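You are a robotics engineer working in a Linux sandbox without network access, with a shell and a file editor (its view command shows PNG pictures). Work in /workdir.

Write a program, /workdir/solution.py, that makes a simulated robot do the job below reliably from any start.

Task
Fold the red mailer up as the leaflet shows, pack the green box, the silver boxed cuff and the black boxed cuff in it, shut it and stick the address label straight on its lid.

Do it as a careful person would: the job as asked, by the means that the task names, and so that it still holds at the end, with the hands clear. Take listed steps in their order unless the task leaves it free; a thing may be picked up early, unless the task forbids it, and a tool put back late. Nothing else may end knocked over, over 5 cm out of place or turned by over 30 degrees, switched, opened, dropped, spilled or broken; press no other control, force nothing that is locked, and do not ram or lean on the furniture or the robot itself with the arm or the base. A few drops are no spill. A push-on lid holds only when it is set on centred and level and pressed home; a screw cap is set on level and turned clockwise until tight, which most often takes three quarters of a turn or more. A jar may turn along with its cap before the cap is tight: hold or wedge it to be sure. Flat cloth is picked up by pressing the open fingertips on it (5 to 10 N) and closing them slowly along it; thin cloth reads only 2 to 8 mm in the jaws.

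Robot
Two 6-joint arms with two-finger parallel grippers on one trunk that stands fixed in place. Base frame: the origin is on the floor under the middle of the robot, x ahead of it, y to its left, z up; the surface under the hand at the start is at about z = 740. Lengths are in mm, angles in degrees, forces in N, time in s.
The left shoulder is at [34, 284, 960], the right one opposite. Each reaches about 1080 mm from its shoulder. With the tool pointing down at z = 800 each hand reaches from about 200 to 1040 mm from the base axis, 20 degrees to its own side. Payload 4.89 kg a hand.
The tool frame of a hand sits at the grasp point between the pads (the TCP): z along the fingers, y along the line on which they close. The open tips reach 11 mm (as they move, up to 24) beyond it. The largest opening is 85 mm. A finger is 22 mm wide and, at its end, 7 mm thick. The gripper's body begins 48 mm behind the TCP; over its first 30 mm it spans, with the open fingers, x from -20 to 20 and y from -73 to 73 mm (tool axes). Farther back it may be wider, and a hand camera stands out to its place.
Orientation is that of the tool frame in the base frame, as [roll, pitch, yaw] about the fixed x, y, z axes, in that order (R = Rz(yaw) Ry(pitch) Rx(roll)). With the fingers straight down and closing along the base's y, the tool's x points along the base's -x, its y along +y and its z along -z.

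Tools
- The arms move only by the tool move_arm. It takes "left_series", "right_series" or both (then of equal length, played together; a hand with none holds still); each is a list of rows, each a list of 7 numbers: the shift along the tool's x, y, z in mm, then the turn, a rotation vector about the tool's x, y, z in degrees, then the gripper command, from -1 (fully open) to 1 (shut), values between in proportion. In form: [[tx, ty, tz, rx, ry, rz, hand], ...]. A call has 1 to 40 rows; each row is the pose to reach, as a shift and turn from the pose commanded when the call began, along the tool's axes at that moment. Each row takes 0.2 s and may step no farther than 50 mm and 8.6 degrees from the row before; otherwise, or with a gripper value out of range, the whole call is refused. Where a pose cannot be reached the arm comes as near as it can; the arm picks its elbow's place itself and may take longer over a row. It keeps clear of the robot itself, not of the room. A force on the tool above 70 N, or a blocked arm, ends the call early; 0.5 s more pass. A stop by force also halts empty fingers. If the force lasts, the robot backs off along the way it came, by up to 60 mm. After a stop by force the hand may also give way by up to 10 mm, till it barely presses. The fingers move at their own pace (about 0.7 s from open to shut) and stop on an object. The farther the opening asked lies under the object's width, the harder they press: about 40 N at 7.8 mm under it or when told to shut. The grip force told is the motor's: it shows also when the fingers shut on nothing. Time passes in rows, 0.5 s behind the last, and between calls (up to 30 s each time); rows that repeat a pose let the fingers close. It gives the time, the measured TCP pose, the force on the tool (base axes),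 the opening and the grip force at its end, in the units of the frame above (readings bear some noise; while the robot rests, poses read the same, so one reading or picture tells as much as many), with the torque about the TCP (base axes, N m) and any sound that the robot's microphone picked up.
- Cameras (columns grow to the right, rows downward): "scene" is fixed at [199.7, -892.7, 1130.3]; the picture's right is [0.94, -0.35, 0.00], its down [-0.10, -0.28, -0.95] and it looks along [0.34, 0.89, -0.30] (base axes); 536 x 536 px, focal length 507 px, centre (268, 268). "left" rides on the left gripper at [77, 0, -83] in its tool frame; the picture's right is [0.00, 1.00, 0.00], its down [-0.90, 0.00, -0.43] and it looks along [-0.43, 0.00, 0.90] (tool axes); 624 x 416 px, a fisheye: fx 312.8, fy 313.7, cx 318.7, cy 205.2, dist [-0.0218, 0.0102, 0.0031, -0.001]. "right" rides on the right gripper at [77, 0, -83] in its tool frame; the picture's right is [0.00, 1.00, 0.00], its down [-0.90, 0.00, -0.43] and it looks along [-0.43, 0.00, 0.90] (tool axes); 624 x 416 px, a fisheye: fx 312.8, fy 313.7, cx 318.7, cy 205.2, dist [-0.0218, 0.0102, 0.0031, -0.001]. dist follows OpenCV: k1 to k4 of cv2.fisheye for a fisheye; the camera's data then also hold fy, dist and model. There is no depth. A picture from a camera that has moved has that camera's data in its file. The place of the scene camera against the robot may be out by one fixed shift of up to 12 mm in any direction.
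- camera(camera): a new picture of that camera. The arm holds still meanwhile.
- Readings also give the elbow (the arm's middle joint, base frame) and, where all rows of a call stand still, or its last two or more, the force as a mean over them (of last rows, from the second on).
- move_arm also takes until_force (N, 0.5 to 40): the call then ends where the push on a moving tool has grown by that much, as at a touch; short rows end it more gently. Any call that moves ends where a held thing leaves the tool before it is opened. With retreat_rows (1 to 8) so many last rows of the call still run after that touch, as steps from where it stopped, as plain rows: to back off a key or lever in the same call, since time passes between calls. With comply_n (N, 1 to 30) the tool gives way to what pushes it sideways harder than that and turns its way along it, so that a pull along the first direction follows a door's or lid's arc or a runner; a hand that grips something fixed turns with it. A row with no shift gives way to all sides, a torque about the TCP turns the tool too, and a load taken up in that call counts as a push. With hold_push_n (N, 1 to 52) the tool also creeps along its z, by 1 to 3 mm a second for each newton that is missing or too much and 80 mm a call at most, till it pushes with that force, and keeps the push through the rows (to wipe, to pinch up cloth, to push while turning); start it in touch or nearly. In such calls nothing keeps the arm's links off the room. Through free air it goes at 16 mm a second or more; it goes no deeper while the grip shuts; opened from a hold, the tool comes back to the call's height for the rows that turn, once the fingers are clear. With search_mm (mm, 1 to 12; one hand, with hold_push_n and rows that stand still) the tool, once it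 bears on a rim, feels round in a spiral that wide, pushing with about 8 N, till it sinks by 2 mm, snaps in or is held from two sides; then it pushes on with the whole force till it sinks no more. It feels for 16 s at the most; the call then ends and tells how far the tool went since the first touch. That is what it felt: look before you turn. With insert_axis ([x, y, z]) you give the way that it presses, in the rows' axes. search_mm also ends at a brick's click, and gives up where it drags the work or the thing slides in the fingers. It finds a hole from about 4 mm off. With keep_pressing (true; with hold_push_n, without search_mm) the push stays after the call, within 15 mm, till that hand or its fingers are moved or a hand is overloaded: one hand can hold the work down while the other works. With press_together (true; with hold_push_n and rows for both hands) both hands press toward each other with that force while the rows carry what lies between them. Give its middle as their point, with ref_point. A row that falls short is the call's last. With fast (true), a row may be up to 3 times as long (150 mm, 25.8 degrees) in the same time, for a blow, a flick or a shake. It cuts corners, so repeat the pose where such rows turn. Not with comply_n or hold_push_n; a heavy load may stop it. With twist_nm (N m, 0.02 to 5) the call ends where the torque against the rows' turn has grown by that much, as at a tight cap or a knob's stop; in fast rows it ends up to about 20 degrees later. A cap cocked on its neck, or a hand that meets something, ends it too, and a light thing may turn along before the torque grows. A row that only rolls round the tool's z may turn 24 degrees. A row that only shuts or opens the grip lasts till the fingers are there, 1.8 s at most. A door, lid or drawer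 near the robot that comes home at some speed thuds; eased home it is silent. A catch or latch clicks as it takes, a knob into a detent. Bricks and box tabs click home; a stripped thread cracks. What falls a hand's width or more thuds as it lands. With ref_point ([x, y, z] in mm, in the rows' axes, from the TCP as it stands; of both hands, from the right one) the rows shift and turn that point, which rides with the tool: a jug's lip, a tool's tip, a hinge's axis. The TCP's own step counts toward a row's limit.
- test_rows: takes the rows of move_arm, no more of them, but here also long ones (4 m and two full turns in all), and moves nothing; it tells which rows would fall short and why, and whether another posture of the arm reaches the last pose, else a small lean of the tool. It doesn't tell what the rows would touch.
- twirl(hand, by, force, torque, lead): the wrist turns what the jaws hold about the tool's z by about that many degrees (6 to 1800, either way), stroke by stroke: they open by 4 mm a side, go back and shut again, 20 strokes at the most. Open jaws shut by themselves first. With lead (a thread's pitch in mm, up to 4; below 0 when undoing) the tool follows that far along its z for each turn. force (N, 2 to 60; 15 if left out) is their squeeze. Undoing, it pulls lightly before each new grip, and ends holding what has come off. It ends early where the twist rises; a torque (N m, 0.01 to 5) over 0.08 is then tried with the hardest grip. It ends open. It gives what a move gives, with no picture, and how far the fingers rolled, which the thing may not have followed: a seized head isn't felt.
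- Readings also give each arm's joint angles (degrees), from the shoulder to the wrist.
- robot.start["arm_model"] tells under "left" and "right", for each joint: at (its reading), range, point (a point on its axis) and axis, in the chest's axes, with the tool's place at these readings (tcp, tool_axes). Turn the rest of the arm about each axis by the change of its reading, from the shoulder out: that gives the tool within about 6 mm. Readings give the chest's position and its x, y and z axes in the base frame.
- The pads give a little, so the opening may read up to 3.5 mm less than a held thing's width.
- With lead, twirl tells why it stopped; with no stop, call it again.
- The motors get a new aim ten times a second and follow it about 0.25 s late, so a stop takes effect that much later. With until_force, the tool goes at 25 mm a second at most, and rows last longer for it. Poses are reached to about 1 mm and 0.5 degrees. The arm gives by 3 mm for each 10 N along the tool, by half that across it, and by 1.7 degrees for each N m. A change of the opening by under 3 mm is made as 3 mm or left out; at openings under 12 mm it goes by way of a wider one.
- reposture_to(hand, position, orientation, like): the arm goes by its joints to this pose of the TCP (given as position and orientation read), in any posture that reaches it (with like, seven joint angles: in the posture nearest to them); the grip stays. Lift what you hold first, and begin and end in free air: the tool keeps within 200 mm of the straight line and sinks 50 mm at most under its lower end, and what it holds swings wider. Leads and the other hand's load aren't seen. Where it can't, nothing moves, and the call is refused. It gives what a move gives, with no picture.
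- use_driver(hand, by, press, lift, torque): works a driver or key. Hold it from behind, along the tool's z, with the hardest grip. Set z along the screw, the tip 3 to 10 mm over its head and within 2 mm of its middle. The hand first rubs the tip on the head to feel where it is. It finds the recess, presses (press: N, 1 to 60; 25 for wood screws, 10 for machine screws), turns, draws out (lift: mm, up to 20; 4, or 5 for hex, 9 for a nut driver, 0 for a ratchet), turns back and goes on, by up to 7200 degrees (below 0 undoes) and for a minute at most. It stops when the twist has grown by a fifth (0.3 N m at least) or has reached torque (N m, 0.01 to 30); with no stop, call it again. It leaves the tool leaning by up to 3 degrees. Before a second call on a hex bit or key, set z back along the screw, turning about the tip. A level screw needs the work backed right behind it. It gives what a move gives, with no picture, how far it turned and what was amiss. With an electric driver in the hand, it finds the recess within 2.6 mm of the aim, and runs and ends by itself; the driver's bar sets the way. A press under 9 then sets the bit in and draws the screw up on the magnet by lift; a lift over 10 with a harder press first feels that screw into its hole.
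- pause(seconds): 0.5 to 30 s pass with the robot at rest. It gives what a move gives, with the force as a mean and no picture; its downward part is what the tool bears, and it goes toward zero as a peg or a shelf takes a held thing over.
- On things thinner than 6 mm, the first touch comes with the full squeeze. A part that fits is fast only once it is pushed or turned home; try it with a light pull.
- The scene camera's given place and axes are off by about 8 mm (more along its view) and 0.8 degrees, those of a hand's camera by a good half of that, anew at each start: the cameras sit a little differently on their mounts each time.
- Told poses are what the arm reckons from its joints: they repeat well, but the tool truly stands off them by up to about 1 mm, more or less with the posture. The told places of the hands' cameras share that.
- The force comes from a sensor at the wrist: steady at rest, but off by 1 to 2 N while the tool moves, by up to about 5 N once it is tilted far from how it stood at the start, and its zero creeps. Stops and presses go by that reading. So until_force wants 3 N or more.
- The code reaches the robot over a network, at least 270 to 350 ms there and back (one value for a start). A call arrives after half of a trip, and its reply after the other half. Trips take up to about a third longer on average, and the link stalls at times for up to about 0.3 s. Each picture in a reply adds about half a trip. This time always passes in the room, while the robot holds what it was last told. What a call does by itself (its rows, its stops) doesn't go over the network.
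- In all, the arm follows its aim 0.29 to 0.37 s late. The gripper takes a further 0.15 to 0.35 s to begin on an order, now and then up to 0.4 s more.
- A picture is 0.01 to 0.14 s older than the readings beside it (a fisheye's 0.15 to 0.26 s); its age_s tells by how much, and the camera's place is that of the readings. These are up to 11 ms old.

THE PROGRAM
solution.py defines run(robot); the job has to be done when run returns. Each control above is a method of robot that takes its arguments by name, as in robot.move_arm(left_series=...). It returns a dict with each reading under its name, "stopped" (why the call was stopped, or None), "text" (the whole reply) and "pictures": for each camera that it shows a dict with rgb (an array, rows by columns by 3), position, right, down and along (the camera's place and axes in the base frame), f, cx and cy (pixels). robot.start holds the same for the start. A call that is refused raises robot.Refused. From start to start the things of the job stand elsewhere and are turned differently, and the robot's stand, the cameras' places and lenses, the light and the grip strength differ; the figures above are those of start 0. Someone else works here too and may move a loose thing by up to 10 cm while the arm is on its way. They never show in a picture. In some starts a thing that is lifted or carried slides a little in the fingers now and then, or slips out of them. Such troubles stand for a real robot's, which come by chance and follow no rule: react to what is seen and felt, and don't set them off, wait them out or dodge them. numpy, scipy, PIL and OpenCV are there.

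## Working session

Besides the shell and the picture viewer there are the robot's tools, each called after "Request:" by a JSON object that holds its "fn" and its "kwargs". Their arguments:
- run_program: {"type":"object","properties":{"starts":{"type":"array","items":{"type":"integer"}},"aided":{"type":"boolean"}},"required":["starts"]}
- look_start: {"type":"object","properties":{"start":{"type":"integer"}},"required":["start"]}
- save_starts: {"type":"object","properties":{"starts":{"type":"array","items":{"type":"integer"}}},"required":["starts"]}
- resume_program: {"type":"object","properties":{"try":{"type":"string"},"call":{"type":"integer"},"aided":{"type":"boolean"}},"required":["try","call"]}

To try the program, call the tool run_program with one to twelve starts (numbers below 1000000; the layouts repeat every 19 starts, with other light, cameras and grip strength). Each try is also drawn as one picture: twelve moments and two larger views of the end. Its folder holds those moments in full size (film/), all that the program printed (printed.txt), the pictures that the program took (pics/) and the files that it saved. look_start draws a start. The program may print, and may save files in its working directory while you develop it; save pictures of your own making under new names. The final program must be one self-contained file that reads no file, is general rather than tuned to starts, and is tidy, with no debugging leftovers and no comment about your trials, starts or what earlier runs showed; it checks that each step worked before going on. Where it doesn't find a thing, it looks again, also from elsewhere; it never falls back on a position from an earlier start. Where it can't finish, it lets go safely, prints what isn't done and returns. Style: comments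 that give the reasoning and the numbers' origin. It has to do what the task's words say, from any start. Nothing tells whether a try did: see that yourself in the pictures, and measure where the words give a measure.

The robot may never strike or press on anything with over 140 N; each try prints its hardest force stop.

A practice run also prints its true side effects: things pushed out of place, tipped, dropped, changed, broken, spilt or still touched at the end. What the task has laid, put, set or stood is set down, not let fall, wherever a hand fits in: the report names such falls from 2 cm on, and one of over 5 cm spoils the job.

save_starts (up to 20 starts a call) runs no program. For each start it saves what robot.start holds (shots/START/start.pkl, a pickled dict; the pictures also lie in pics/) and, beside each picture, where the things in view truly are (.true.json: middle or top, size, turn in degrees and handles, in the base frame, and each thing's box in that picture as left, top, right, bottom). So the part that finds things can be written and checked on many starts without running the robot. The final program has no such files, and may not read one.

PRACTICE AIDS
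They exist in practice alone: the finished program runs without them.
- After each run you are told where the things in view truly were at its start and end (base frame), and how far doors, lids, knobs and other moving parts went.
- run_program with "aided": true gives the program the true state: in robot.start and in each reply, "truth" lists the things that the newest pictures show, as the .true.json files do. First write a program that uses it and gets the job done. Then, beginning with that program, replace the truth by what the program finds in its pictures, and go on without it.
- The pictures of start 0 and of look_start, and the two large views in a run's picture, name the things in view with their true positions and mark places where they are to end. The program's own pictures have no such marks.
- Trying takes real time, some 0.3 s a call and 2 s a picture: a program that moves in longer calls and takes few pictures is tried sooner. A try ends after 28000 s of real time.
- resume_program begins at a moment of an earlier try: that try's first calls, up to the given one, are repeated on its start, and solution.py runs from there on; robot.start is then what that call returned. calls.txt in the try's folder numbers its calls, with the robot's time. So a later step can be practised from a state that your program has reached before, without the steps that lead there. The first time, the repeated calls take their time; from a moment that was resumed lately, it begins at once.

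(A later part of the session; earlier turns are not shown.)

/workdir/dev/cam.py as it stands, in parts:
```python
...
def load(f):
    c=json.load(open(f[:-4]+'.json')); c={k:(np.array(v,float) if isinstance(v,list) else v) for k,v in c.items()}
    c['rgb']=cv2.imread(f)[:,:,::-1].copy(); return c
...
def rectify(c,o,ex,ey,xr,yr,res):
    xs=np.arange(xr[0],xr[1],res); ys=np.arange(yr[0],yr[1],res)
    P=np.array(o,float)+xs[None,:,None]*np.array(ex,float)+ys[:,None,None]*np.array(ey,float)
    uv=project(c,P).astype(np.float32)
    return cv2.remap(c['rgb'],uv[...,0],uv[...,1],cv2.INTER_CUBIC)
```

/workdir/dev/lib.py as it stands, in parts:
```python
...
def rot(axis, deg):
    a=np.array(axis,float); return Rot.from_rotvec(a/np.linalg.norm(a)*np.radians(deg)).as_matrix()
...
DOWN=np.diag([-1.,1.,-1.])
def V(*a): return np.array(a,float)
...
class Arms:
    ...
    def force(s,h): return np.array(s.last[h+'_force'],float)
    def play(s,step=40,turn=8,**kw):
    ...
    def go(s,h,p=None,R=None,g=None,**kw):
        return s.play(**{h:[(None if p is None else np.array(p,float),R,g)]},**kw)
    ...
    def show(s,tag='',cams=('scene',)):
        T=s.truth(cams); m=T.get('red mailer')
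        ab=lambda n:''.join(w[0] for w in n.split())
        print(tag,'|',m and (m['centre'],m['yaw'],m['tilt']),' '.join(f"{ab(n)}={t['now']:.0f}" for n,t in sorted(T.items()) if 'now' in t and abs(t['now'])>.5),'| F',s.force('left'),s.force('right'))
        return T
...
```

```bash
cd /workdir; python - <<E
import json,glob,numpy as np
for s in range(19):
    T={}
    for f in glob.glob(f'shots/{s}/pics/*.true.json'):
        for t in json.load(open(f))['things']:
            k=t['name']+(str(t['centre'][:2]) if 'cuff' in t['name'] else '')
            T[k]=t
    m=T['red mailer']; a=np.radians(m['yaw']+90); R=np.array([[np.cos(a),np.sin(a)],[-np.sin(a),np.cos(a)]])
    o=np.array(m['centre'][:2])
    print(s,o,m['yaw']+90,end=' | ')
    for k,t in T.items():
        if 'mailer' in k or 'label'==k[-5:]: continue
        print(t['name'][:5],(R@(np.array(t['centre'][:2])-o)).round().astype(int),int(t['yaw']-m['yaw']-90),end='; ')
    print()
E
sed -n '/^def run/,$p' runs/014_start0/solution.py
```

```text
0 [531. -30.] 1.0 | green [-128  316] -24; boxed [  10 -347] 64; boxed [ 195 -253] -58; label [118 326] -62; 
1 [424.  39.] 13.0 | green [ 32 428] -83; boxed [ 122 -413] 145; boxed [ 300 -292] 36; label [369 228] -130; 
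2 [ 436. -102.] 20.0 | green [ 97 322] 104; boxed [ 114 -282] 143; boxed [-106 -312] 140; label [286 291] -111; 
3 [439.  45.] -12.0 | green [ -2 376] 10; boxed [ 307 -225] -5; boxed [ 166 -316] -167; label [252 356] -74; 
4 [432.   6.] 14.0 | green [ 95 374] -118; boxed [ 112 -240] -28; boxed [ 143 -385] -41; label [334 313] -122; 
5 [513.  19.] 6.0 | green [109 331] -183; boxed [ 183 -250] 8; boxed [  35 -375] 13; label [311 249] -94; 
6 [340.  24.] -11.0 | green [-63 418] -131; boxed [396 -48] -91; boxed [ 250 -247] -104; label [185 380] -70; 
7 [484.  76.] 5.0 | green [ -8 387] -116; boxed [  90 -343] 46; boxed [ 240 -378] 51; label [183 315] -74; 
8 [398.  69.] -20.0 | green [-131  286] 126; boxed [ 321 -134] 6; boxed [ 292 -326] 170; label [108 340] -83; 
9 [384. -27.] -5.0 | green [-110  342] -154; boxed [ 218 -341] 20; boxed [ -35 -357] -146; label [168 313] -67; 
10 [361.  38.] 4.0 | green [ 96 352] 21; boxed [ 297 -285] -79; boxed [  18 -358] -80; label [281 286] -101; 
11 [437.  -4.] -11.0 | green [-104  319] 163; boxed [ 212 -255] 13; boxed [ 321 -188] 178; label [229 324] -63; 
12 [475.  83.] 21.0 | green [154 380] -194; boxed [ 147 -298] -105; boxed [ -45 -329] 4; label [341 202] -105; 
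13 [465.  92.] -9.0 | green [-109  311] -106; boxed [ 182 -213] 0; boxed [ 390 -271] -88; label [162 303] -100; 
14 [434. 114.] -11.0 | green [-145  234] -60; boxed [ 190 -252] 138; boxed [ 175 -409] -125; label [170 312] -68; 
15 [425.  14.] 10.0 | green [ 54 362] -82; boxed [ 184 -472] 86; boxed [ 241 -288] -130; label [298 226] -79; 
16 [520.  25.] 6.0 | green [ 57 365] -68; boxed [ 274 -327] 93; boxed [  50 -382] -75; label [285 266] -132; 
17 [439. 121.] 16.0 | green [123 336] -108; boxed [ 104 -321] 106; boxed [  46 -424] -11; label [322 194] -96; 
18 [345.  -6.] -11.0 | green [-79 352] -18; boxed [  90 -304] -140; boxed [ 343 -184] -113; label [171 357] -77; 
def run(robot):
    A=Arms(robot)
    M=rot(Z,1.5); o=V(531,-30,740)
    W=lambda x,y,z:o+M@V(x,y,z)
    y=-30
    R=M@rot(Z,90)@DOWN; cor=V(0,-7,tipz(0)); off=R@cor
    RL=M@rot(X,-30)@rot(Y,15)@rot(Z,-90)@DOWN
    A.play(left=[(W(40,-28,60),RL,0)],right=[(W(-165,y,60),R,0)])
    r=A.go('left',W(40,-28,10),until_force=5)
    r=A.play(left=[(None,)]*5,hold_push_n=15,keep_pressing=True,insert_axis=[float(v) for v in RL.T@-Z])
    C=lambda:M.T@(A.pose('right')[0]+A.pose('right')[1]@cor-o)
    A.go('right',W(-153,y,10)-off,R)
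    r=A.go('right',W(-152,y,-8)-off,until_force=3); z=C()[2]
    z+=.3; A.go('right',W(-149,y,z+.5)-off); A.go('right',W(-146,y,z)-off); x=-146
    while A.force('right')[0]>-4 and x<-130:
        x+=1; A.go('right',W(x,y,z)-off)
    ws=[]; n=8
    for k in range(1,n+1):
        u=k/n; t=np.radians(35*u); rad=79-3*u; Rk=R
        ws.append((W(x+79-rad*np.cos(t),y,z+rad*np.sin(t))-Rk@cor,Rk))
    A.play(right=ws); print(C(),end=' '); T=A.show('lifted',('right',))
    A.go('right',A.cmd['right'][0]+M@V(-25,0,0)); T=A.show('let go',('right',))
    a0=T['front wall']['now']; hx,hy=(M.T@(np.array(T['front wall']['pivot'])-o))[:2]
    if a0<3: return
    def at(a,rad,tilt):
        t=np.radians(a); Rk=M@rot(Y,tilt)@rot(Z,90)@DOWN
        return (W(hx-rad*np.cos(t)-1.5*np.sin(t),y,max(8,1.5+rad*np.sin(t)-1.5*np.cos(t)))-Rk@cor,Rk)
    A.play(right=[at(5,100,-30),at(5,85,-30),at(5,78,-30),at(15,75,-30),at(25,72,-30),at(35,69,-30),at(45,65,-30)],step=12); cur=45
    T=A.show('45',('right',))
    if T['front wall']['now']<30: return
    tl=lambda a:np.interp(a,[45,70,140],[-30,-25,0])
    for ang in (70,100,115):
        A.play(right=[at(b,65,tl(b)) for b in np.arange(cur,ang+1,5)])
        A.show(f'at {ang}',('right',))
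        cur=ang
        for back in (15,40):
            A.play(right=[at(b,65,tl(b)) for b in np.arange(cur,ang-back-1,-5)]); cur=ang-back
            A.show(f'   back {cur}',('right',))
    robot.pause(seconds=20); A.show('later',('right',))
```

```bash
cd /workdir; cat > dev/top.py <<'E'
import sys; sys.path.insert(0,'dev')
from cam import *
import glob
ims=[]
for s in range(19):
    c=load(f'shots/{s}/pics/000_scene.png')
    im=rectify(c,(0,0,740),(0,-1,0),(-1,0,0),(-650,650),(-1150,-50),4.)[:,:,::-1].copy()
    T={}
    for f in glob.glob(f'shots/{s}/pics/*.true.json'):
        for t in json.load(open(f))['things']:
            T[t['name']+(str(t['centre'][:2]) if 'cuff' in t['name'] else '')]=t
    px=lambda p:np.array([(650-p[1])/4,(1150-p[0])/4])
    for k,t in T.items():
        if 'size' in t and 'centre' in t:
            a=np.radians(t['yaw']); u=np.array([np.cos(a),np.sin(a)])*t['size'][0]/2; v=np.array([-np.sin(a),np.cos(a)])*t['size'][1]/2
            o=np.array(t['centre'][:2]); cv2.polylines(im,[np.array([px(o+i*u+j*v) for i,j in((1,1),(1,-1),(-1,-1),(-1,1))]).round().astype(np.int32)],True,(0,255,0),1)
    for x in (200,300): cv2.line(im,tuple(px((x,650)).astype(int)),tuple(px((x,-650)).astype(int)),(255,255,0),1)
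    cv2.putText(im,str(s),(4,14),0,.5,(0,255,255),2); ims.append(im)
ims.append(ims[0]*0)
cv2.imwrite('tmp/a.png',np.vstack([np.hstack(ims[i*5:i*5+5]) for i in range(4)]))
E
python dev/top.py
```

```text
(no output)
```

View /workdir/tmp/a.png

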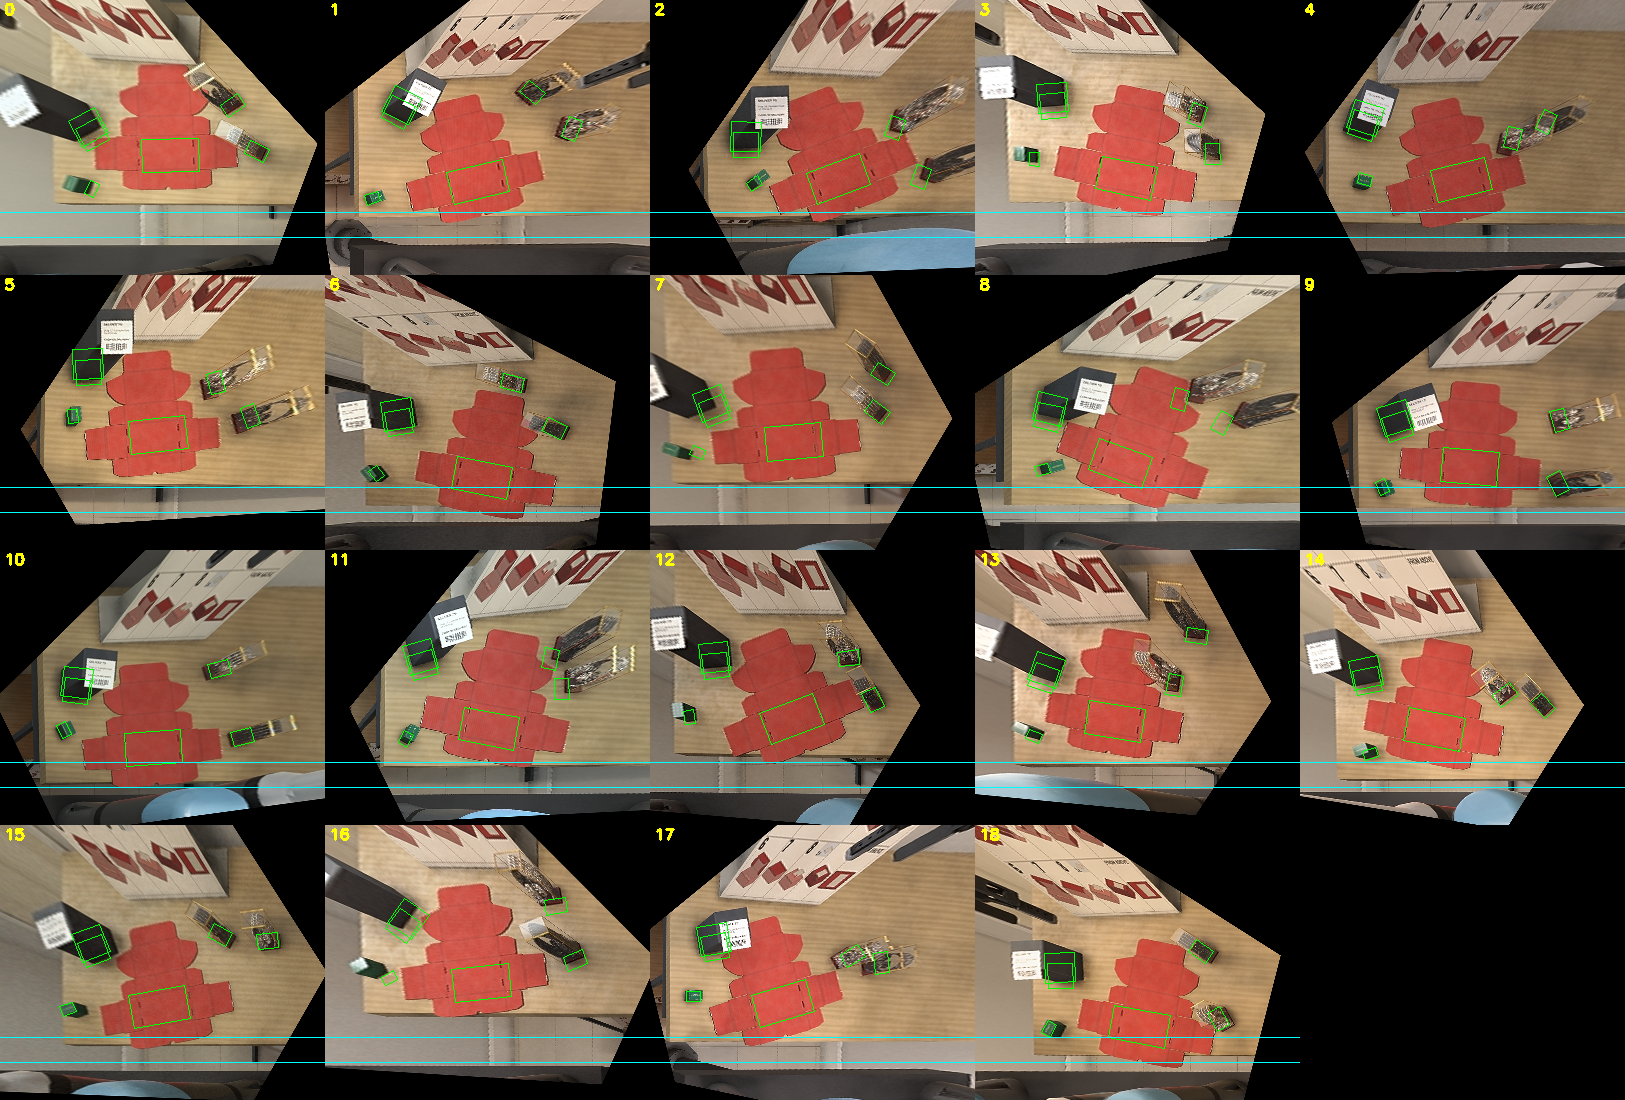

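```bash
cd /workdir; for r in 012 013 014 015; do echo == $r; cut -c1-170 runs/${r}_start0/printed.txt | tail -22; done; sed -n '/^def run/,$p' runs/016_start0/solution.py; python - <<E
import pickle
s=pickle.load(open('shots/0/start.pkl','rb'))
print(s['text'][:1500])
E
```

```text
== 012
out 8 0 7 2 x -134.9 [-133.8    0.9] [-0.3 -0.7] -> [ 0.2 -0.2] 0.5 rest 0.5
out 8 0 7 6 x -134.9 [-135.4    1.4] [ 0.1 -0.2] -> [ 0.3 -1.1] 0.5 rest 0.5
out 8 20 4 2 x -134.9 [-135.1    0.8] [-0.3 -0.2] -> [ 1.4 -1. ] 0.5 rest 0.5
out 8 20 4 6 x -134.9 [-133.8    1.7] [-0.1 -0.3] -> [ 1.5 -1.2] 0.5 rest 0.5
out 8 20 7 2 x -134.9 [-134.4    1. ] [ 0.2 -0.1] -> [ 1.6 -0.7] 0.5 rest 0.5
out 8 20 7 6 x -134.9 [-134.6    1. ] [ 0.2 -0.6] -> [ 1.3 -1.2] 0.5 rest 0.5
side 0 0 4 2 x -134.9 [-135.1   -0.5] [-1.8  0.4] -> [0.  0.1] 0.8 rest 0.8
side 0 0 4 6 x -134.9 [-134.9   -0.4] [-0.4  0.5] -> [ 0.  -0.1] 0.8 rest 0.8
side 0 0 7 2 x -134.9 [-134.7   -0.5] [-0.1  0.2] -> [0.  0.1] 0.8 rest 0.8
side 0 0 7 6 x -134.9 [-134.2   -0.6] [-1.3 -0.1] -> [0.1 0.2] 0.7 rest 0.7
side 0 20 4 2 x -134.9 [-134.3   -0.4] [-0.5  0.2] -> [ 0.5 -0.6] 0.7 rest 0.7
side 0 20 4 6 x -134.9 [-135.    -0.4] [ 0.1 -0.2] -> [ 1.  -0.6] 0.7 rest 0.7
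side 0 20 7 2 x -134.9 [-134.7   -0.7] [0.7 0.2] -> [1.4 0. ] 0.7 rest 0.7
side 0 20 7 6 x -134.9 [-134.4   -0.3] [0.1 0. ] -> [ 1.  -0.9] 0.7 rest 0.7
corner 0 0 4 2 x -134.9 [-134.5   -0.3] [ 0.  -0.2] -> [-0.1 -0.1] 0.7 rest 0.7
corner 0 0 4 6 x -134.9 [-135.3   -0.6] [0.1 0.2] -> [ 0.3 -0.3] 0.7 rest 0.7
corner 0 0 7 2 x -134.9 [-135.2   -0.5] [-0.3  0.2] -> [ 0.1 -0.2] 0.7 rest 0.7
corner 0 0 7 6 x -134.9 [-135.1   -0.7] [0.2 0.5] -> [-0.1 -0.1] 0.7 rest 0.7
out -4 0 4 2 x -134.9 [-135.1    0.4] [-0.5  0. ] -> [ 0.4 -0.3] 0.7 rest 0.7
out -4 0 4 6 x -134.9 [-135.    -0.6] [0.  0.1] -> [ 0.  -0.2] 0.7 rest 0.7
out -4 0 7 2 x -134.9 [-135.    -0.4] [0.2 0.5] -> [0.2 0.3] 0.7 rest 0.7
out -4 0 7 6 x -134.9 [-135.7   -0.9] [-0.3  0. ] -> [ 0.2 -0.3] 0.6 rest 0.6
== 013
[-122.4  -49.7   49.5] lifted | ([533.0, -30.0, 741.0], -88.0, 0)  | F [-1.3  3.5 15.3] [ 0.  -0.6  0.4]
let go | ([533.0, -30.0, 741.0], -88.0, 0)  | F [-0.6  3.2 15.1] [ 0.1  0.1 -0.1]
== 014
[-125.5  -30.1   43. ] lifted | ([533.0, -30.0, 741.0], -88.0, 0) fw=7 | F [ 2.2  3.  15.1] [-0.7  0.   0.4]
let go | ([533.0, -30.0, 741.0], -88.0, 0) fw=7 | F [ 2.5  2.7 15.2] [ 0.3 -0.4  0.4]
45 | ([540.0, -30.0, 741.0], -89.0, 0) fw=41 | F [ 5.3  3.4 14.2] [-11.6  -2.5   5.4]
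at 70 | ([540.0, -30.0, 741.0], -89.0, 0) fw=64 | F [ 5.4  3.4 13.7] [-9.1 -3.6 10.9]
   back 55 | ([540.0, -30.0, 741.0], -89.0, 0) fw=52 | F [ 5.5  3.5 14.1] [-7.4 -2.3  8.6]
   back 30 | ([540.0, -30.0, 741.0], -89.0, 0) fw=30 | F [ 5.4  3.6 16.2] [-11.7  -2.5   7.6]
at 100 | ([540.0, -30.0, 741.0], -89.0, 0) fw=94 | F [ 5.8  3.3 14.3] [-1.9 -1.9 17.5]
   back 85 | ([540.0, -30.0, 741.0], -89.0, 0) fw=80 | F [ 5.9  3.6 14. ] [-3.  -2.9 14.4]
   back 60 | ([540.0, -30.0, 741.0], -89.0, 0) fw=57 | F [ 6.   3.4 13.9] [-6.3 -2.1 10.9]
at 115 | ([540.0, -30.0, 741.0], -89.0, 0) fw=109 | F [ 5.2  3.1 14.5] [ 3.4 -1.8 17.7]
   back 100 | ([540.0, -30.0, 741.0], -89.0, 0) fw=95 | F [ 5.9  3.7 14.2] [ 0.7 -2.  16.2]
   back 75 | ([540.0, -30.0, 741.0], -89.0, 0) fw=72 | F [ 5.5  3.3 13.8] [-3.8 -0.8 11.9]
later | ([540.0, -30.0, 741.0], -89.0, 0) fw=72 | F [ 5.5  3.3 13.8] [-3.8 -0.8 11.9]
== 015
start | ([540.0, -30.0, 741.0], -89.0, 0) fw=109 | F [ 5.3  3.5 14.4] [ 3.6 -1.6 17.7]
up | ([540.0, -30.0, 741.0], -89.0, 0) fw=104 | F [ 5.2  3.4 14.5] [-1.3 -0.4 -1. ]
away | ([540.0, -30.0, 741.0], -89.0, 0) fw=58 | F [ 5.2  3.5 14.3] [ 1.1 -0.3 -0.1]
10 s | ([539.0, -30.0, 741.0], -89.0, 0) fw=58 | F [ 5.2  3.5 14.3] [ 1.1 -0.3 -0.1]
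at 100 | ([539.0, -30.0, 741.0], -89.0, 0) fw=96 | F [ 4.5  3.  15.1] [-1.5 -1.4 -0.4]
   back 55 | ([539.0, -30.0, 741.0], -89.0, 0) fw=58 | F [ 4.5  3.  14.4] [ 1.8 -1.1 -0.9]
at 115 | ([539.0, -30.0, 741.0], -89.0, 0) fw=114 | F [ 4.5  3.1 14.8] [-1.5 -0.8  0.3]
   back 70 | ([539.0, -30.0, 741.0], -89.0, 0) fw=66 | F [ 4.3  3.5 14.9] [ 1.6 -1.3 -1.3]
at 130 | ([539.0, -30.0, 741.0], -89.0, 0) fw=131 | F [ 4.3  2.9 14.8] [-0.4 -1.   2.3]
   back 85 | ([539.0, -30.0, 741.0], -89.0, 0) fw=81 | F [ 4.3  3.1 14.9] [ 1.6 -0.3 -0.6]
later | ([539.0, -30.0, 741.0], -89.0, 0) fw=81 | F [ 4.3  3.1 14.9] [ 1.6 -0.3 -0.6]
def run(robot):
    A=Arms(robot)
    M=rot(Z,1.5); o=V(539,-30,740)
    W=lambda x,y,z:o+M@V(x,y,z)
    y=-30; cor=V(0,-7,tipz(0)); hx=-66.5
    def at(a,rad,tilt=-40):
        t=np.radians(a); Rk=M@rot(Y,tilt)@rot(Z,90)@DOWN
        return (W(hx-rad*np.cos(t)-1.5*np.sin(t),y,max(8,1.5+rad*np.sin(t)-1.5*np.cos(t)))-Rk@cor,Rk)
    A.play(right=[at(b,62) for b in (75,65,55)]); A.show('rest',('right',))
    RL=M@rot(X,-35)@rot(Y,15)@rot(Z,-90)@DOWN
    A.go('left',A.cmd['left'][0]+V(0,0,25)); A.go('left',W(55,95,45),RL); A.go('left',W(55,95,10),until_force=5)
    A.play(left=[(None,)]*5,hold_push_n=12,keep_pressing=True,insert_axis=[float(v) for v in RL.T@-Z])
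    tl=lambda a:np.interp(a,[55,120,175],[-40,-40,-10])
    for ang in (145,160,175):
        A.play(right=[at(b,62,tl(b)) for b in np.linspace(55,ang,12)]); A.show(f'at {ang}',('right',))
        A.play(right=[at(b,62,tl(b)) for b in np.linspace(ang,55,12)]); A.show(f'   back',('right',))
    robot.pause(seconds=20); A.show('later',('right',))
time_s: 0.0
left_position: [655.1, 170.5, 1004.3]
left_orientation: [180.0, 0.0, -179.9]
left_force: [0.0, 0.0, 0.0]
left_ft_torque: [0.0, 0.0, 0.0]
left_finger_gap: 85.1
left_finger_force: 0.1
left_joint angles: [10.8, 21.4, 0.0, 84.8, 106.2, 90.0, 10.8]
left_elbow: [211.0, 383.8, 1356.2]
right_position: [513.9, -295.0, 997.3]
right_orientation: [180.0, -0.1, 180.0]
right_force: [0.0, 0.0, 0.0]
right_ft_torque: [0.0, 0.0, 0.0]
right_finger_gap: 85.1
right_finger_force: 0.1
right_joint angles: [-1.2, -1.7, 0.0, 113.5, 111.7, 90.0, -1.2]
right_elbow: [48.1, -412.8, 1385.1]
chest position: [-0.1, -0.3, 960.1]
chest axes: [[1.0, 0.0004, 0.0], [-0.0004, 1.0, 0.0], [0.0, 0.0, 1.0]]
```

```bash
cd /workdir; cat > dev/kin.py <<'E'
import numpy as np
from scipy.spatial.transform import Rotation as Rot
class Kin:
    """FK/IK of one arm from start['arm_model'] (mm, degrees)."""
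    def __init__(s,start,h):
        m=start['arm_model'][h]; k=[0,1,3,4,5,6]
        C=np.array(start['chest axes']).T; c=np.array(start['chest position'])
        s.at=np.array(m['at'])[k]; s.range=np.array(m['range'])[k]
        s.pt=np.array(m['point'])[k]@C.T+c; s.ax=np.array(m['axis'])[k]@C.T; s.ax/=np.linalg.norm(s.ax,axis=1)[:,None]
        s.tcp=C@m['tcp']+c; s.R=C@np.array(m['tool_axes']).T
    def fk(s,q):
        R=np.eye(3); t=np.zeros(3); P=[]; A=[]
        Rs=Rot.from_rotvec(s.ax*np.radians(q-s.at)[:,None]).as_matrix()
        for p,a,Ri in zip(s.pt,s.ax,Rs):
            P.append(R@p+t); A.append(R@a); t=t+R@(p-Ri@p); R=R@Ri
        return R@s.tcp+t,R@s.R,np.array(P),np.array(A)
    def ik(s,p,R,q):
        q=np.array(q,float)
        for _ in range(40):
            p0,R0,P,A=s.fk(q); e=np.r_[p-p0,200*Rot.from_matrix(R@R0.T).as_rotvec()]
            if np.abs(e).max()<.05: break
            J=np.vstack([np.cross(A,p0-P).T,200*A.T])
            d=np.degrees(J.T@np.linalg.solve(J@J.T+4*np.eye(6),e)); d*=min(1,15/np.abs(d).max())
            q=np.clip(q+d,*s.range.T)
        return q,np.abs(e).max()
    def capsules(s,q):
        p,R,P,A=s.fk(q); u=(P[1]-P[0]); u/=np.linalg.norm(u); z=R[:,2]
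        v=P[5]-P[4]; v/=np.linalg.norm(v); w=P[4]-P[3]; w/=np.linalg.norm(w)
        return [(P[1],P[2]+u*131,55),(P[2]+u*131,P[2],58),(P[2],P[3],40),(P[3]-w*20,P[4],42),(P[4]-v*20,P[5],42),(P[5]-z*15,P[5]+z*125,42)]
E
cat > dev/sim.py <<'E'
"""Rough local replica: blank, table, floating grippers. Design aid only."""
import numpy as np, mujoco, cv2, pickle, json, glob, copy
from scipy.spatial.transform import Rotation as Rot
from kin import Kin
def tipz(gap): return 11-44+np.sqrt(57.5**2-(37-(85.4-gap)/2)**2)
def f(a): return ' '.join(f'{v/1000:.5f}' for v in np.ravel(a))
def quat(R): return Rot.from_matrix(R).as_quat()[[3,0,1,2]]
def panels():
    P={'floor':(None,(0,0),None,0,[(-66.5,-113),(66.5,-113),(66.5,113),(-66.5,113)])}
    rect=lambda a,b,c,d:[(a,c),(b,c),(b,d),(a,d)]
    P['front wall']=('floor',(-66.5,0),(0,1,0),220,rect(-145.5,-66.5,-110,110))
    P['back wall']=('floor',(66.5,0),(0,-1,0),220,rect(66.5,145.5,-110,110))
    P['lid']=('back wall',(145.5,0),(0,-1,0),204,rect(145.5,275,-102,102))
    P['tuck flap']=('lid',(275,0),(0,-1,0),190,[(275,-95),(325,-95),(341,-88),(347,-73),(347,73),(341,88),(325,95),(275,95)])
    for n,s in (('left',1),('right',-1)):
        ax=(s,0,0)
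        for w,e in (('front',-1),('back',1)):
            P[f'{n} {w} ear']=(w+' wall',(e*106,s*110),ax,73,[(e*(66.5+a),s*(110+b)) for a,b in ((4,0),(77,0),(77,35),(62,60),(4,60))])
        P[n+' lid wing']=('lid',(210,s*102),ax,120,[(a,s*b) for a,b in ((150,102),(270,102),(246,168),(207,168),(175,150),(157,125))])
        P[n+' outer wall']=('floor',(0,s*113),ax,133,rect(-66.5,66.5,s*113,s*192))
        P[n+' wall top']=(n+' outer wall',(0,s*192),ax,126,rect(-63,63,s*192,s*199))
        P[n+' inner wall']=(n+' wall top',(0,s*199),ax,122,[(-61,s*199),(61,s*199),(58.5,s*275),(-58.5,s*275)])
    return P
class Refused(Exception): pass
class Sim:
    Refused=Refused
    def __init__(s,layout=0,mu_card=.4,mu_table=.4,mu_pad=.8,frac=.58,kk=1.,things=True,edge=None):
        st=pickle.load(open(f'/workdir/shots/{layout}/start.pkl','rb')); s.st=st; s.frac=frac
        T={}
        for fn in glob.glob(f'/workdir/shots/{layout}/pics/*.true.json'):
            for t in json.load(open(fn))['things']: T[t['name']+(str(t['centre'][:2]) if 'cuff' in t['name'] else '')]=t
        P=s.P=panels(); m=T['red mailer']; asset=''
        def body(n):
            nonlocal asset
            par,o,ax,L,poly=P[n]; v=[(x-o[0],y-o[1],z) for x,y in poly for z in (-1.5,1.5)]
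            asset+=f'<mesh name="{n}" vertex="{f(v)}"/>'
            if par: x=f'<body name="{n}" pos="{f((o[0]-P[par][1][0],o[1]-P[par][1][1],0))}"><joint name="{n}" axis="{ax[0]} {ax[1]} 0" stiffness="{kk*.0035*57.3*L/220}" frictionloss="{kk*.02*L/220}" damping="{.004*L/220}" armature="2e-5" range="-120 178"/>'
            else: x=f'<body name="{n}" pos="{f((*m["centre"][:2],741.5))}" euler="0 0 {m["yaw"]+90}"><freejoint/>'
            x+=f'<geom name="{n}" type="mesh" mesh="{n}" density="180" friction="{mu_card}" rgba=".85 .2 .17 1"/>'
            return x+''.join(body(k) for k in P if P[k][0]==n)+'</body>'
        W=body('floor'); edge=edge or m['centre'][0]-175
        W+=f'<geom name="table" type="box" pos="{f((edge+400,-200,720))}" size=".4 .8 .02" friction="{mu_table}" priority="1" rgba=".75 .62 .42 1"/>'
        W+='<geom name="trunk" type="box" pos="0 0 .6" size=".13 .5 .3" contype="0" conaffinity="0" rgba=".3 .3 .3 0"/>'
        s.things=[]
        for i,(k,t) in enumerate(T.items()):
            if things and t['name'] in ('boxed cuff','green box','label feeder'):
                s.things.append((t['name'],f't{i}',t['size']))
                W+=f'<body name="t{i}" pos="{f((*t["centre"][:2],740+t["size"][2]/2))}" euler="0 0 {t["yaw"]}"><freejoint/><geom name="{t["name"]}{i}" type="box" size="{f(np.array(t["size"])/2)}" density="400" friction=".4" rgba=".3 .6 .4 1"/></body>'
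        eq=act=''
        for h in ('left','right'):
            G=lambda n,c,z,t='box':f'<geom name="{h} {n}" type="{t}" pos="{f(c)}" size="{f(z)}" mass=".02" contype="2" conaffinity="1" friction="{mu_pad if "pad" in n else .5}" priority="2" rgba="{".3 .3 .34" if h=="left" else ".25 .3 .5"} 1"/>'
            W+=f'<body name="{h}" gravcomp="1"><freejoint name="{h}"/><inertial pos="0 0 0" mass="2" diaginertia=".02 .02 .02"/>'
            W+=G('palm',(0,0,-87),(30,37,17))+G('body',(0,0,-150),(37.5,52),'cylinder')+G('camera',(82,0,-93),(18,20,15))+G('bracket',(50,0,-112),(30,15,5))+G('plug',(-41,0,-97),(12,18,18))
            for i in (1,-1):
                W+=G(f'knuckle{i}',(0,0,0),(19.5,5,29))+G(f'link{i}',(0,0,0),(14,6,24))+G(f'driver{i}',(0,0,0),(14,6,18))
                W+=f'<body gravcomp="1"><joint name="{h}y{i}" type="slide" axis="0 {i} 0" damping="40" armature=".3"/><joint name="{h}z{i}" type="slide" axis="0 0 1" stiffness="40000" damping="100" armature=".3"/>'
                W+=G(f'pad{i}',(0,i*3.5,-18.75),(11,3.5,18.75))+G(f'back{i}',(0,i*9,-28),(10,3,21))+G(f'follower{i}',(0,i*16,-51),(13.5,15,9))+'</body>'
            W+='</body>'
            eq+=f'<joint joint1="{h}y1" joint2="{h}y-1" solref=".003 1"/>'
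            for k in range(6): W+=f'<body name="{h}c{k}" mocap="true"><geom name="{h} arm{k}" type="capsule" size=".04 .1" contype="0" conaffinity="0" rgba=".7 .8 .9 1"/></body>'
        s.m=mujoco.MjModel.from_xml_string(f'<mujoco><option timestep=".001" integrator="implicitfast" cone="elliptic" impratio="10"><flag midphase="disable" multiccd="enable"/></option><default><geom solref=".004 1" solimp=".95 .99 .001"/></default><asset>{asset}</asset><worldbody>{W}</worldbody><equality>{eq}</equality></mujoco>')
        s.d=mujoco.MjData(s.m); s.H={}; s.kin={}
        s.hinges=[n for n in P if n!='floor']; s.qa=np.array([s.m.joint(n).qposadr[0] for n in s.hinges])
        for h in ('left','right'):
            p=np.array(st[h+'_position']); R=Rot.from_euler('xyz',st[h+'_orientation'],degrees=True).as_matrix(); s.kin[h]=Kin(st,h)
            s.H[h]=dict(p=p,R=R,ap=p.copy(),aR=R.copy(),g=85.,ag=85.,F=np.zeros(3),T=np.zeros(3),q=s.kin[h].at.copy(),gf=0.,keep=None)
            s.d.joint(h).qpos=np.r_[p/1000,quat(R)]
            for i in (1,-1): s.d.joint(f'{h}y{i}').qpos=.0425; s.d.joint(f'{h}z{i}').qpos=.011
        s.latched=set(); s.notes={}; s.film=[]; s.view=None; s.tick(); s.start=s.reply(); s.start['truth']=s.truth()
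    def __getstate__(s): return s.__dict__
    def tick(s):
        m,d=s.m,s.d
        for h,H in s.H.items():
            if H['keep'] is not None:
                ax,N=H['keep']; H['p']=H['p']+ax*np.clip(N+H['F']@ax,-8,8)*2*.004
            H['ap']=H['ap']+(H['p']-H['ap'])*.04; rv=Rot.from_matrix(H['aR'].T@H['R']).as_rotvec()
            if rv@rv>1e-12: H['aR']=H['aR']@Rot.from_rotvec(rv*.04).as_matrix()
            H['ag']+=np.clip(H['g']-H['ag'],-.5,.5)
            j=d.joint(h); p=j.qpos[:3]*1000; R=np.zeros(9); mujoco.mju_quat2Mat(R,j.qpos[3:]); R=R.reshape(3,3)
            Fs=R@(np.array([6.,6.,3.3])*(R.T@(H['ap']-p))); E=H['aR']@R.T; Ts=34*.5*np.array([E[2,1]-E[1,2],E[0,2]-E[2,0],E[1,0]-E[0,1]])
            dv=m.jnt_dofadr[j.id]; m.dof_damping[dv:dv+3]=180; m.dof_damping[dv+3:dv+6]=1.5
            d.xfrc_applied[m.body(h).id]=np.r_[Fs,Ts]; H['now']=(p.copy(),R)
            H['F']=.8*H['F']+.2*(180*j.qvel[:3]-Fs); H['T']=-Ts
            gap=H['gap']=max(0.,(d.joint(h+'y1').qpos[0]+d.joint(h+'y-1').qpos[0])*1000); tz=tipz(min(gap,86))
            H['gf']=np.clip((gap-H['ag'])*5,-40,40) if H['g']>.1 or gap<.2 else max(min(40,(gap-H['ag'])*30),0)
            if gap<.2 and H['g']<.1: H['gf']=min(H['gf'],gap*5)
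            for i in (1,-1):
                d.qfrc_applied[m.joint(f'{h}y{i}').dofadr[0]]=-H['gf']; m.qpos_spring[m.joint(f'{h}z{i}').qposadr[0]]=tz/1000
                if abs(gap-H.get('lg',-9))>.3:
                    a=np.array([gap/2+7.5,tz-51]); b=np.array([gap/2+25,tz-57]); c=np.array([63-(85-gap)*.15,-93+(85-gap)*.22])
                    for n,u,v in (('knuckle',np.array([13.,-84]),a),('link',c,b),('driver',np.array([30.6,-90]),c)):
                        g=m.geom(f'{h} {n}{i}'); mid=(u+v)/2; an=np.arctan2(-(v-u)[0]*i,(v-u)[1])
                        g.pos=np.array([0,mid[0]*i,mid[1]])/1000; g.quat=[np.cos(an/2),np.sin(an/2),0,0]; m.geom_sameframe[g.id]=0
            if abs(gap-H.get('lg',-9))>.3: H['lg']=gap
        q=d.qpos[s.qa]; r=m.qpos_spring[s.qa]; y=np.radians(8)
        m.qpos_spring[s.qa]=np.where(q>r,np.maximum(r,s.frac*(q-y)*(q-r>y)+r*(q-r<=y)),np.where(q<-y,np.minimum(r,s.frac*(q+y)),r))
        mujoco.mj_step(m,d,4)
    def ang(s,n): return float(np.degrees(s.d.joint(n).qpos[0]))
    def preset(s,**kw):
        for n,a in kw.items():
            k=[h for h in s.hinges if ''.join(w[0] for w in h.split())==n][0]
            s.d.joint(k).qpos=np.radians(a); s.m.qpos_spring[s.m.joint(k).qposadr[0]]=np.radians(a)
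        for _ in range(50): s.tick()
    def note(s,k,v=1.): s.notes[k]=max(s.notes.get(k,0),round(float(v),1))
    def row_end(s):
        m,d=s.m,s.d; caps={}
        for h,H in s.H.items():
            H['q'],e=s.kin[h].ik(*H['now'],H['q'])
            if e>1: s.note(h+' unreachable',e)
            if min(abs(H['q'][4]),180-abs(H['q'][4]))<18: s.note(h+' singular')
            for k,(a,b,r) in enumerate(s.kin[h].capsules(H['q'])):
                g=m.geom(f'{h} arm{k}'); L=np.linalg.norm(b-a); g.size[:2]=r/1000,L/2000; m.geom_rbound[g.id]=(r+L/2)/1000
                i=m.body(f'{h}c{k}').mocapid[0]; d.mocap_pos[i]=(a+b)/2000; qq=np.zeros(4); mujoco.mju_quatZ2Vec(qq,(b-a)/L); d.mocap_quat[i]=qq
        mujoco.mj_kinematics(m,d)
        if not hasattr(s,'pairs'):
            N=[m.geom(i).name for i in range(m.ngeom)]; s.N=N; side=lambda n:n.split()[0] if (n.split()[0] in s.H and n not in s.P) else None
            s.pairs=np.array([(i,j) for i,a in enumerate(N) for j,b in enumerate(N) if (side(a)=='left' and side(b)=='right') or (side(a) and not side(b) and ('arm' in a and not(b=='trunk' and a[-1] in '0') or b=='trunk' and 'body' in a))])
        near=np.linalg.norm(d.geom_xpos[s.pairs[:,0]]-d.geom_xpos[s.pairs[:,1]],axis=1)<m.geom_rbound[s.pairs].sum(1)+.012
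        for i,j in s.pairs[near]:
            ds=mujoco.mj_geomDistance(m,d,i,j,.012,None)*1000
            if ds<10 and ds!=0: s.note(f'near {s.N[i]}/{s.N[j]}',10-ds)
        for c,fo in s.contacts():
            if fo>.3 and any(k in c for k in ('knuckle','link','driver','palm','body','camera','plug','bracket','follower','cuff','green','feeder')): s.note('touch '+c,fo)
    def contacts(s):
        C={}; o=np.zeros(6)
        for i,c in enumerate(s.d.contact):
            a,b=s.m.geom(c.geom1).name,s.m.geom(c.geom2).name
            if 'table' in (a,b) and not any(k in a+b for k in ('pad','back1','back-1','follower','link','camera')): continue
            mujoco.mj_contactForce(s.m,s.d,i,o); C[a+'/'+b]=C.get(a+'/'+b,0)+o[0]
        return [(k,round(v,1)) for k,v in C.items() if v>.05]
    def reply(s,stopped=None):
        r=dict(stopped=stopped,text='',time_s=s.d.time,pictures={})
        for k in ('arm_model','chest axes','chest position'): r[k]=s.st[k]
        for h,H in s.H.items():
            r[h+'_position']=list(H['now'][0]); r[h+'_orientation']=list(Rot.from_matrix(H['now'][1]).as_euler('xyz',degrees=True))
            r[h+'_force']=list(H['F']); r[h+'_ft_torque']=list(H['T']); r[h+'_finger_gap']=H['gap']; r[h+'_finger_force']=abs(H['gf']); r[h+'_joint angles']=list(np.insert(H['q'],2,0))
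        return r
    def truth(s):
        T=[]; d=s.d
        for n,b,size in [('red mailer','floor',None)]+s.things:
            R=d.body(b).xmat.reshape(3,3)
            T.append(dict(name=n,centre=list((d.body(b).xpos*1000).round(1).tolist()),size=size,yaw=round(float(np.degrees(np.arctan2(R[1,0],R[0,0])))-90*(b=='floor'),1),tilt=round(float(np.degrees(np.arccos(min(1,R[2,2])))))))
        for n in s.hinges: T.append(dict(name='red mailer '+n,now=s.ang(n),pivot=list(d.joint(n).xanchor*1000),axis=list(d.joint(n).xaxis)))
        return T
    def camera(s,camera):
        r=s.reply(); r['truth']=s.truth(); return r
    def pause(s,seconds):
        for _ in range(int(min(seconds,2)*250)): s.tick()
        return s.reply()
    def move_arm(s,left_series=None,right_series=None,until_force=None,hold_push_n=None,keep_pressing=False,insert_axis=(0,0,1),**kw):
        S={h:np.array(r,float) for h,r in (('left',left_series),('right',right_series)) if r is not None}
        base={h:(s.H[h]['p'].copy(),s.H[h]['R'].copy(),s.H[h]['F'].copy()) for h in S}; stop=None
        prev={h:np.zeros(7) for h in S}; creep={h:np.zeros(3) for h in S}
        for h in S: s.H[h]['keep']=None
        for i in range(len(next(iter(S.values())))):
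            n=50
            for h in S:
                dl=np.linalg.norm(S[h][i,:3]-prev[h][:3])
                if dl>50.01: raise Refused('step')
                if until_force: n=max(n,int(dl/25*250))
                s.H[h]['g']=(1-S[h][i,6])/2*85
                if np.abs(S[h][i,:6]-prev[h][:6]).max()<1e-6: n=max(n,int(abs(s.H[h]['g']-s.H[h]['ag'])/.5))
            for k in range(1,n+1):
                for h in S:
                    H=s.H[h]; p0,R0,F0=base[h]; r=prev[h]+(S[h][i]-prev[h])*k/n
                    if hold_push_n:
                        ax=R0@np.array(insert_axis,float); creep[h]+=ax*np.clip(hold_push_n+H['F']@ax,-8,8)*2*.004
                    H['p']=p0+R0@r[:3]+creep[h]; H['R']=R0@Rot.from_rotvec(r[3:6],degrees=True).as_matrix()
                    dr=R0@(S[h][i,:3]-prev[h][:3])
                    if until_force and dr@dr>1e-6 and -(H['F']-F0)@dr/np.linalg.norm(dr)>until_force: stop='the push has grown by as much as was asked'
                    if np.linalg.norm(H['F'])>70: stop='force above 70'
                s.tick()
                if stop: break
            prev={h:S[h][i] for h in S}; s.row_end()
            if s.view: s.snap()
            if stop: break
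        for h in S:
            H=s.H[h]
            if stop: H['p'],H['R']=H['now'][0].copy(),H['now'][1].copy(); H['ap']=H['p'].copy()
            if hold_push_n and keep_pressing: H['keep']=(base[h][1]@np.array(insert_axis,float),hold_push_n)
        for _ in range(125): s.tick()
        s.row_end()
        return s.reply(stop)
    def render(s,az=-60,el=25,at=(0,0,70),dist=900,fov=420,size=(330,260)):
        o=s.d.body('floor').xpos*1000+at; a,e=np.radians([az,el]); fw=-np.array([np.cos(e)*np.cos(a),np.cos(e)*np.sin(a),np.sin(e)])
        rt=np.cross(fw,[0,0,1]); rt/=np.linalg.norm(rt); dn=np.cross(fw,rt); w,h=size; k=fov/dist/w
        u,v=np.meshgrid((np.arange(w)-w/2)*k,(np.arange(h)-h/2)*k); D=fw+u[...,None]*rt+v[...,None]*dn; D/=np.linalg.norm(D,axis=2)[...,None]
        ids=np.zeros(w*h,np.int32); ds=np.zeros(w*h); nm=np.zeros(w*h*3); c=(o-fw*dist)/1000
        for i in range(w*h):
            pass
        mujoco.mj_multiRay(s.m,s.d,c,D.ravel(),None,1,-1,ids,ds,nm,w*h,5.)
        ids=ids.reshape(h,w); sh=.45+.55*np.abs(nm.reshape(h,w,3)@(np.array([.35,-.5,.79])))
        im=s.m.geom_rgba[ids][...,2::-1]*sh[...,None]; im[ids<0]=1
        im[1:][ids[1:]!=ids[:-1]]*=.45; im[:,1:][ids[:,1:]!=ids[:,:-1]]*=.45
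        return (im*255).astype(np.uint8)
    def snap(s,tag='',**kw):
        im=s.render(**{**(s.view or {}),**kw}); cv2.putText(im,tag,(3,12),0,.45,(200,0,0),1); s.film.append(im)
    def sheet(s,fn='/workdir/tmp/a.png',nc=4):
        F=s.film+[s.film[0]*0]*(-len(s.film)%nc); cv2.imwrite(fn,np.vstack([np.hstack(F[i:i+nc]) for i in range(0,len(F),nc)])); s.film=[]
E
sed -i '/for i in range(w\*h):/,+1d' dev/sim.py
cat > tmp/t.py <<'E'
import sys,time; sys.path.insert(0,'/workdir/dev')
from lib import *; from sim import Sim
S=Sim(0); S.preset(fw=77,bw=77,rfe=80,rbe=80,l=-10)
A=Arms(S); t=time.time()
A.play(left=[(V(531,40,800),rot(X,-20)@DOWN,60)],right=[(V(531,-200,850),DOWN,0)]); print(time.time()-t,S.d.time); t=time.time()
A.show('x'); S.snap('a'); S.snap('b',az=180,fov=900,el=20,dist=2000,at=(0,0,200)); S.snap('c',az=0,el=5); print(time.time()-t); S.sheet(); print(S.notes,S.contacts())
E
python tmp/t.py
```

```text
0.27660679817199707 2.1039999999998793
x | ([531.0, -30.0, 741.6], -89.0, 0) bw=71 fw=77 l=-14 rbe=80 rfe=80 | F [-0.  -0.  -0.1] [ 0.  0. -0.]
0.13658976554870605
{} []
```

View /workdir/tmp/a.png

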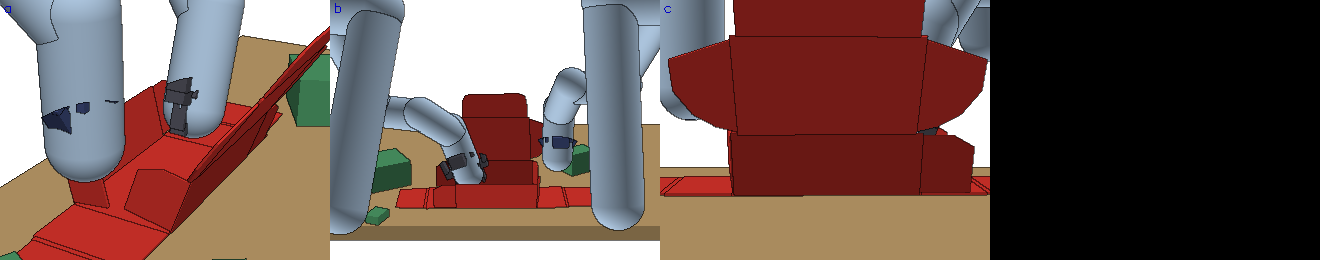

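```bash
cd /workdir; python - <<'E'
s=open('dev/kin.py').read()
s=s.replace("v=P[5]-P[4]; v/=","C=P[5]-z*100; v=C-P[4]; v/=").replace("(P[4]-v*20,P[5],42),(P[5]-z*15,P[5]+z*125,42)","(P[4]-v*20,C,42),(C-z*15,C+z*75,42)")
open('dev/kin.py','w').write(s)
E
cat > tmp/t.py <<'E'
import sys,time; sys.path.insert(0,'/workdir/dev')
from lib import *; from sim import Sim
import numpy as np
def side(S,A,o,M,s,h,show):
    W=lambda x,y,z:o+M@V(x,s*y,z)
    R0=M@DOWN
    # finger corner that faces the box
    def at(y,z,tilt,g=0,off=7):
        R=M@rot(X,-s*tilt)@DOWN
        return (W(0,y,z)-R@V(0,-s*off,tipz(g)),R,g)
    A.play(**{h:[at(290,120,0),at(285,20,0),at(285,.3,0),at(273.5,.3,0)]}); print(A.force(h))
    ws=[]
    for a in np.arange(3,46,3):
        t=np.radians(a); r=160.5-a*.12
        ws.append(at(113+r*np.cos(t),.3+r*np.sin(t),0))
    A.play(**{h:ws}); show('45')
for fw in (77,):
  for mu in (.3,):
    S=Sim(0,mu_card=mu,things=False); S.preset(fw=fw,bw=fw+6,rfe=85,rbe=85,l=-10)
    A=Arms(S); o=V(531,-30,740); M=rot(Z,1)
    def show(t): A.show(t); S.snap(t,az=170,el=12,at=(0,-80,70)); print('     ',S.contacts())
    RL=M@rot(X,-15)@DOWN
    A.go('left',o+M@V(0,60,150),RL,0); A.go('left',o+M@V(0,60,40)); A.go('left',o+M@V(0,60,10),until_force=5)
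    A.play(left=[(None,)]*5,hold_push_n=12,keep_pressing=True,insert_axis=list(RL.T@-Z))
    side(S,A,o,M,-1,'right',show)
    S.sheet(); print(S.notes)
E
python tmp/t.py
```

```text
[ 0. -0.  0.]
45 | ([531.0, -30.3, 741.6], -89.0, 0) bw=79 fw=77 l=-13 rbe=85 rfe=85 | F [ 0.   0.3 12. ] [-0.  0.  0.]
      [('left pad1/floor', np.float64(8.0)), ('left pad-1/floor', np.float64(4.2))]
{}
```

View /workdir/tmp/a.png

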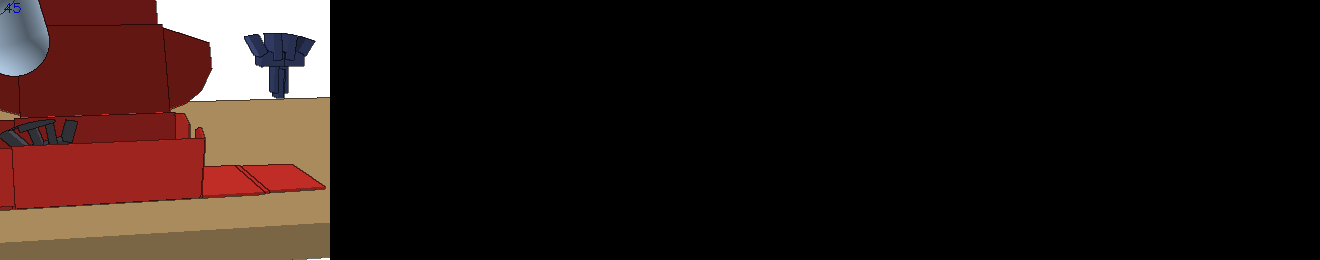

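```bash
cd /workdir; python - <<'E'
s=open('dev/sim.py').read()
s=s.replace('axis="0 {i} 0" damping="40" armature=".3"/>','axis="0 {i} 0" damping="150" armature="1" range="0 .0428" solreflimit=".003 1"/>')
s=s.replace("            if gap<.2 and H['g']<.1: H['gf']=min(H['gf'],gap*5)\n","")
s=s.replace("H['gf']=np.clip((gap-H['ag'])*5,-40,40) if H['g']>.1 or gap<.2 else max(min(40,(gap-H['ag'])*30),0)","H['gf']=np.clip((gap-H['ag']+(8 if H['ag']<.1 else 0))*(5+10*(abs(gap-H['ag'])<1.3 or gap<H['ag'])),-40,40)")
s=s.replace("round(v,1)) for k,v in C","round(float(v),1)) for k,v in C")
s=s.replace("G('body',(0,0,-150),(37.5,52),'cylinder')","G('body',(0,0,-150),(37.5,52),'cylinder')")
s=s.replace('<inertial pos="0 0 0" mass="2" diaginertia=".02 .02 .02"/>','<inertial pos="0 0 0" mass="2" diaginertia=".02 .02 .02"/><geom size=".0001" pos=".15 .15 -.25" contype="0" conaffinity="0"/><geom size=".0001" pos="-.15 -.15 .05" contype="0" conaffinity="0"/>')
s=s.replace("mujoco.mj_multiRay(s.m,s.d,c,D.ravel(),None,1,-1,ids,ds,nm,w*h,5.)","adr=s.m.body_bvhadr.copy(); s.m.body_bvhadr[:]=-1; mujoco.mj_multiRay(s.m,s.d,c,D.ravel(),None,1,-1,ids,ds,nm,w*h,5.); s.m.body_bvhadr[:]=adr")
s=s.replace("n.split()[0] if (n.split()[0] in s.H","n.split()[0] if (n and n.split()[0] in s.H").replace("(side(a) and not side(b) and","(side(a) and b and not side(b) and")
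open('dev/sim.py','w').write(s)
E
python tmp/t.py
```

```text
[ 0.1 -5.4  0.9]
45 | ([531.0, -29.5, 741.6], -89.0, 0) bw=79 fw=77 l=-13 rbe=85 rfe=85 riw=2 rwt=1 | F [ 0.   0.3 12.1] [-0.  0.  0.]
      [('left pad1/floor', 11.4)]
{}
```

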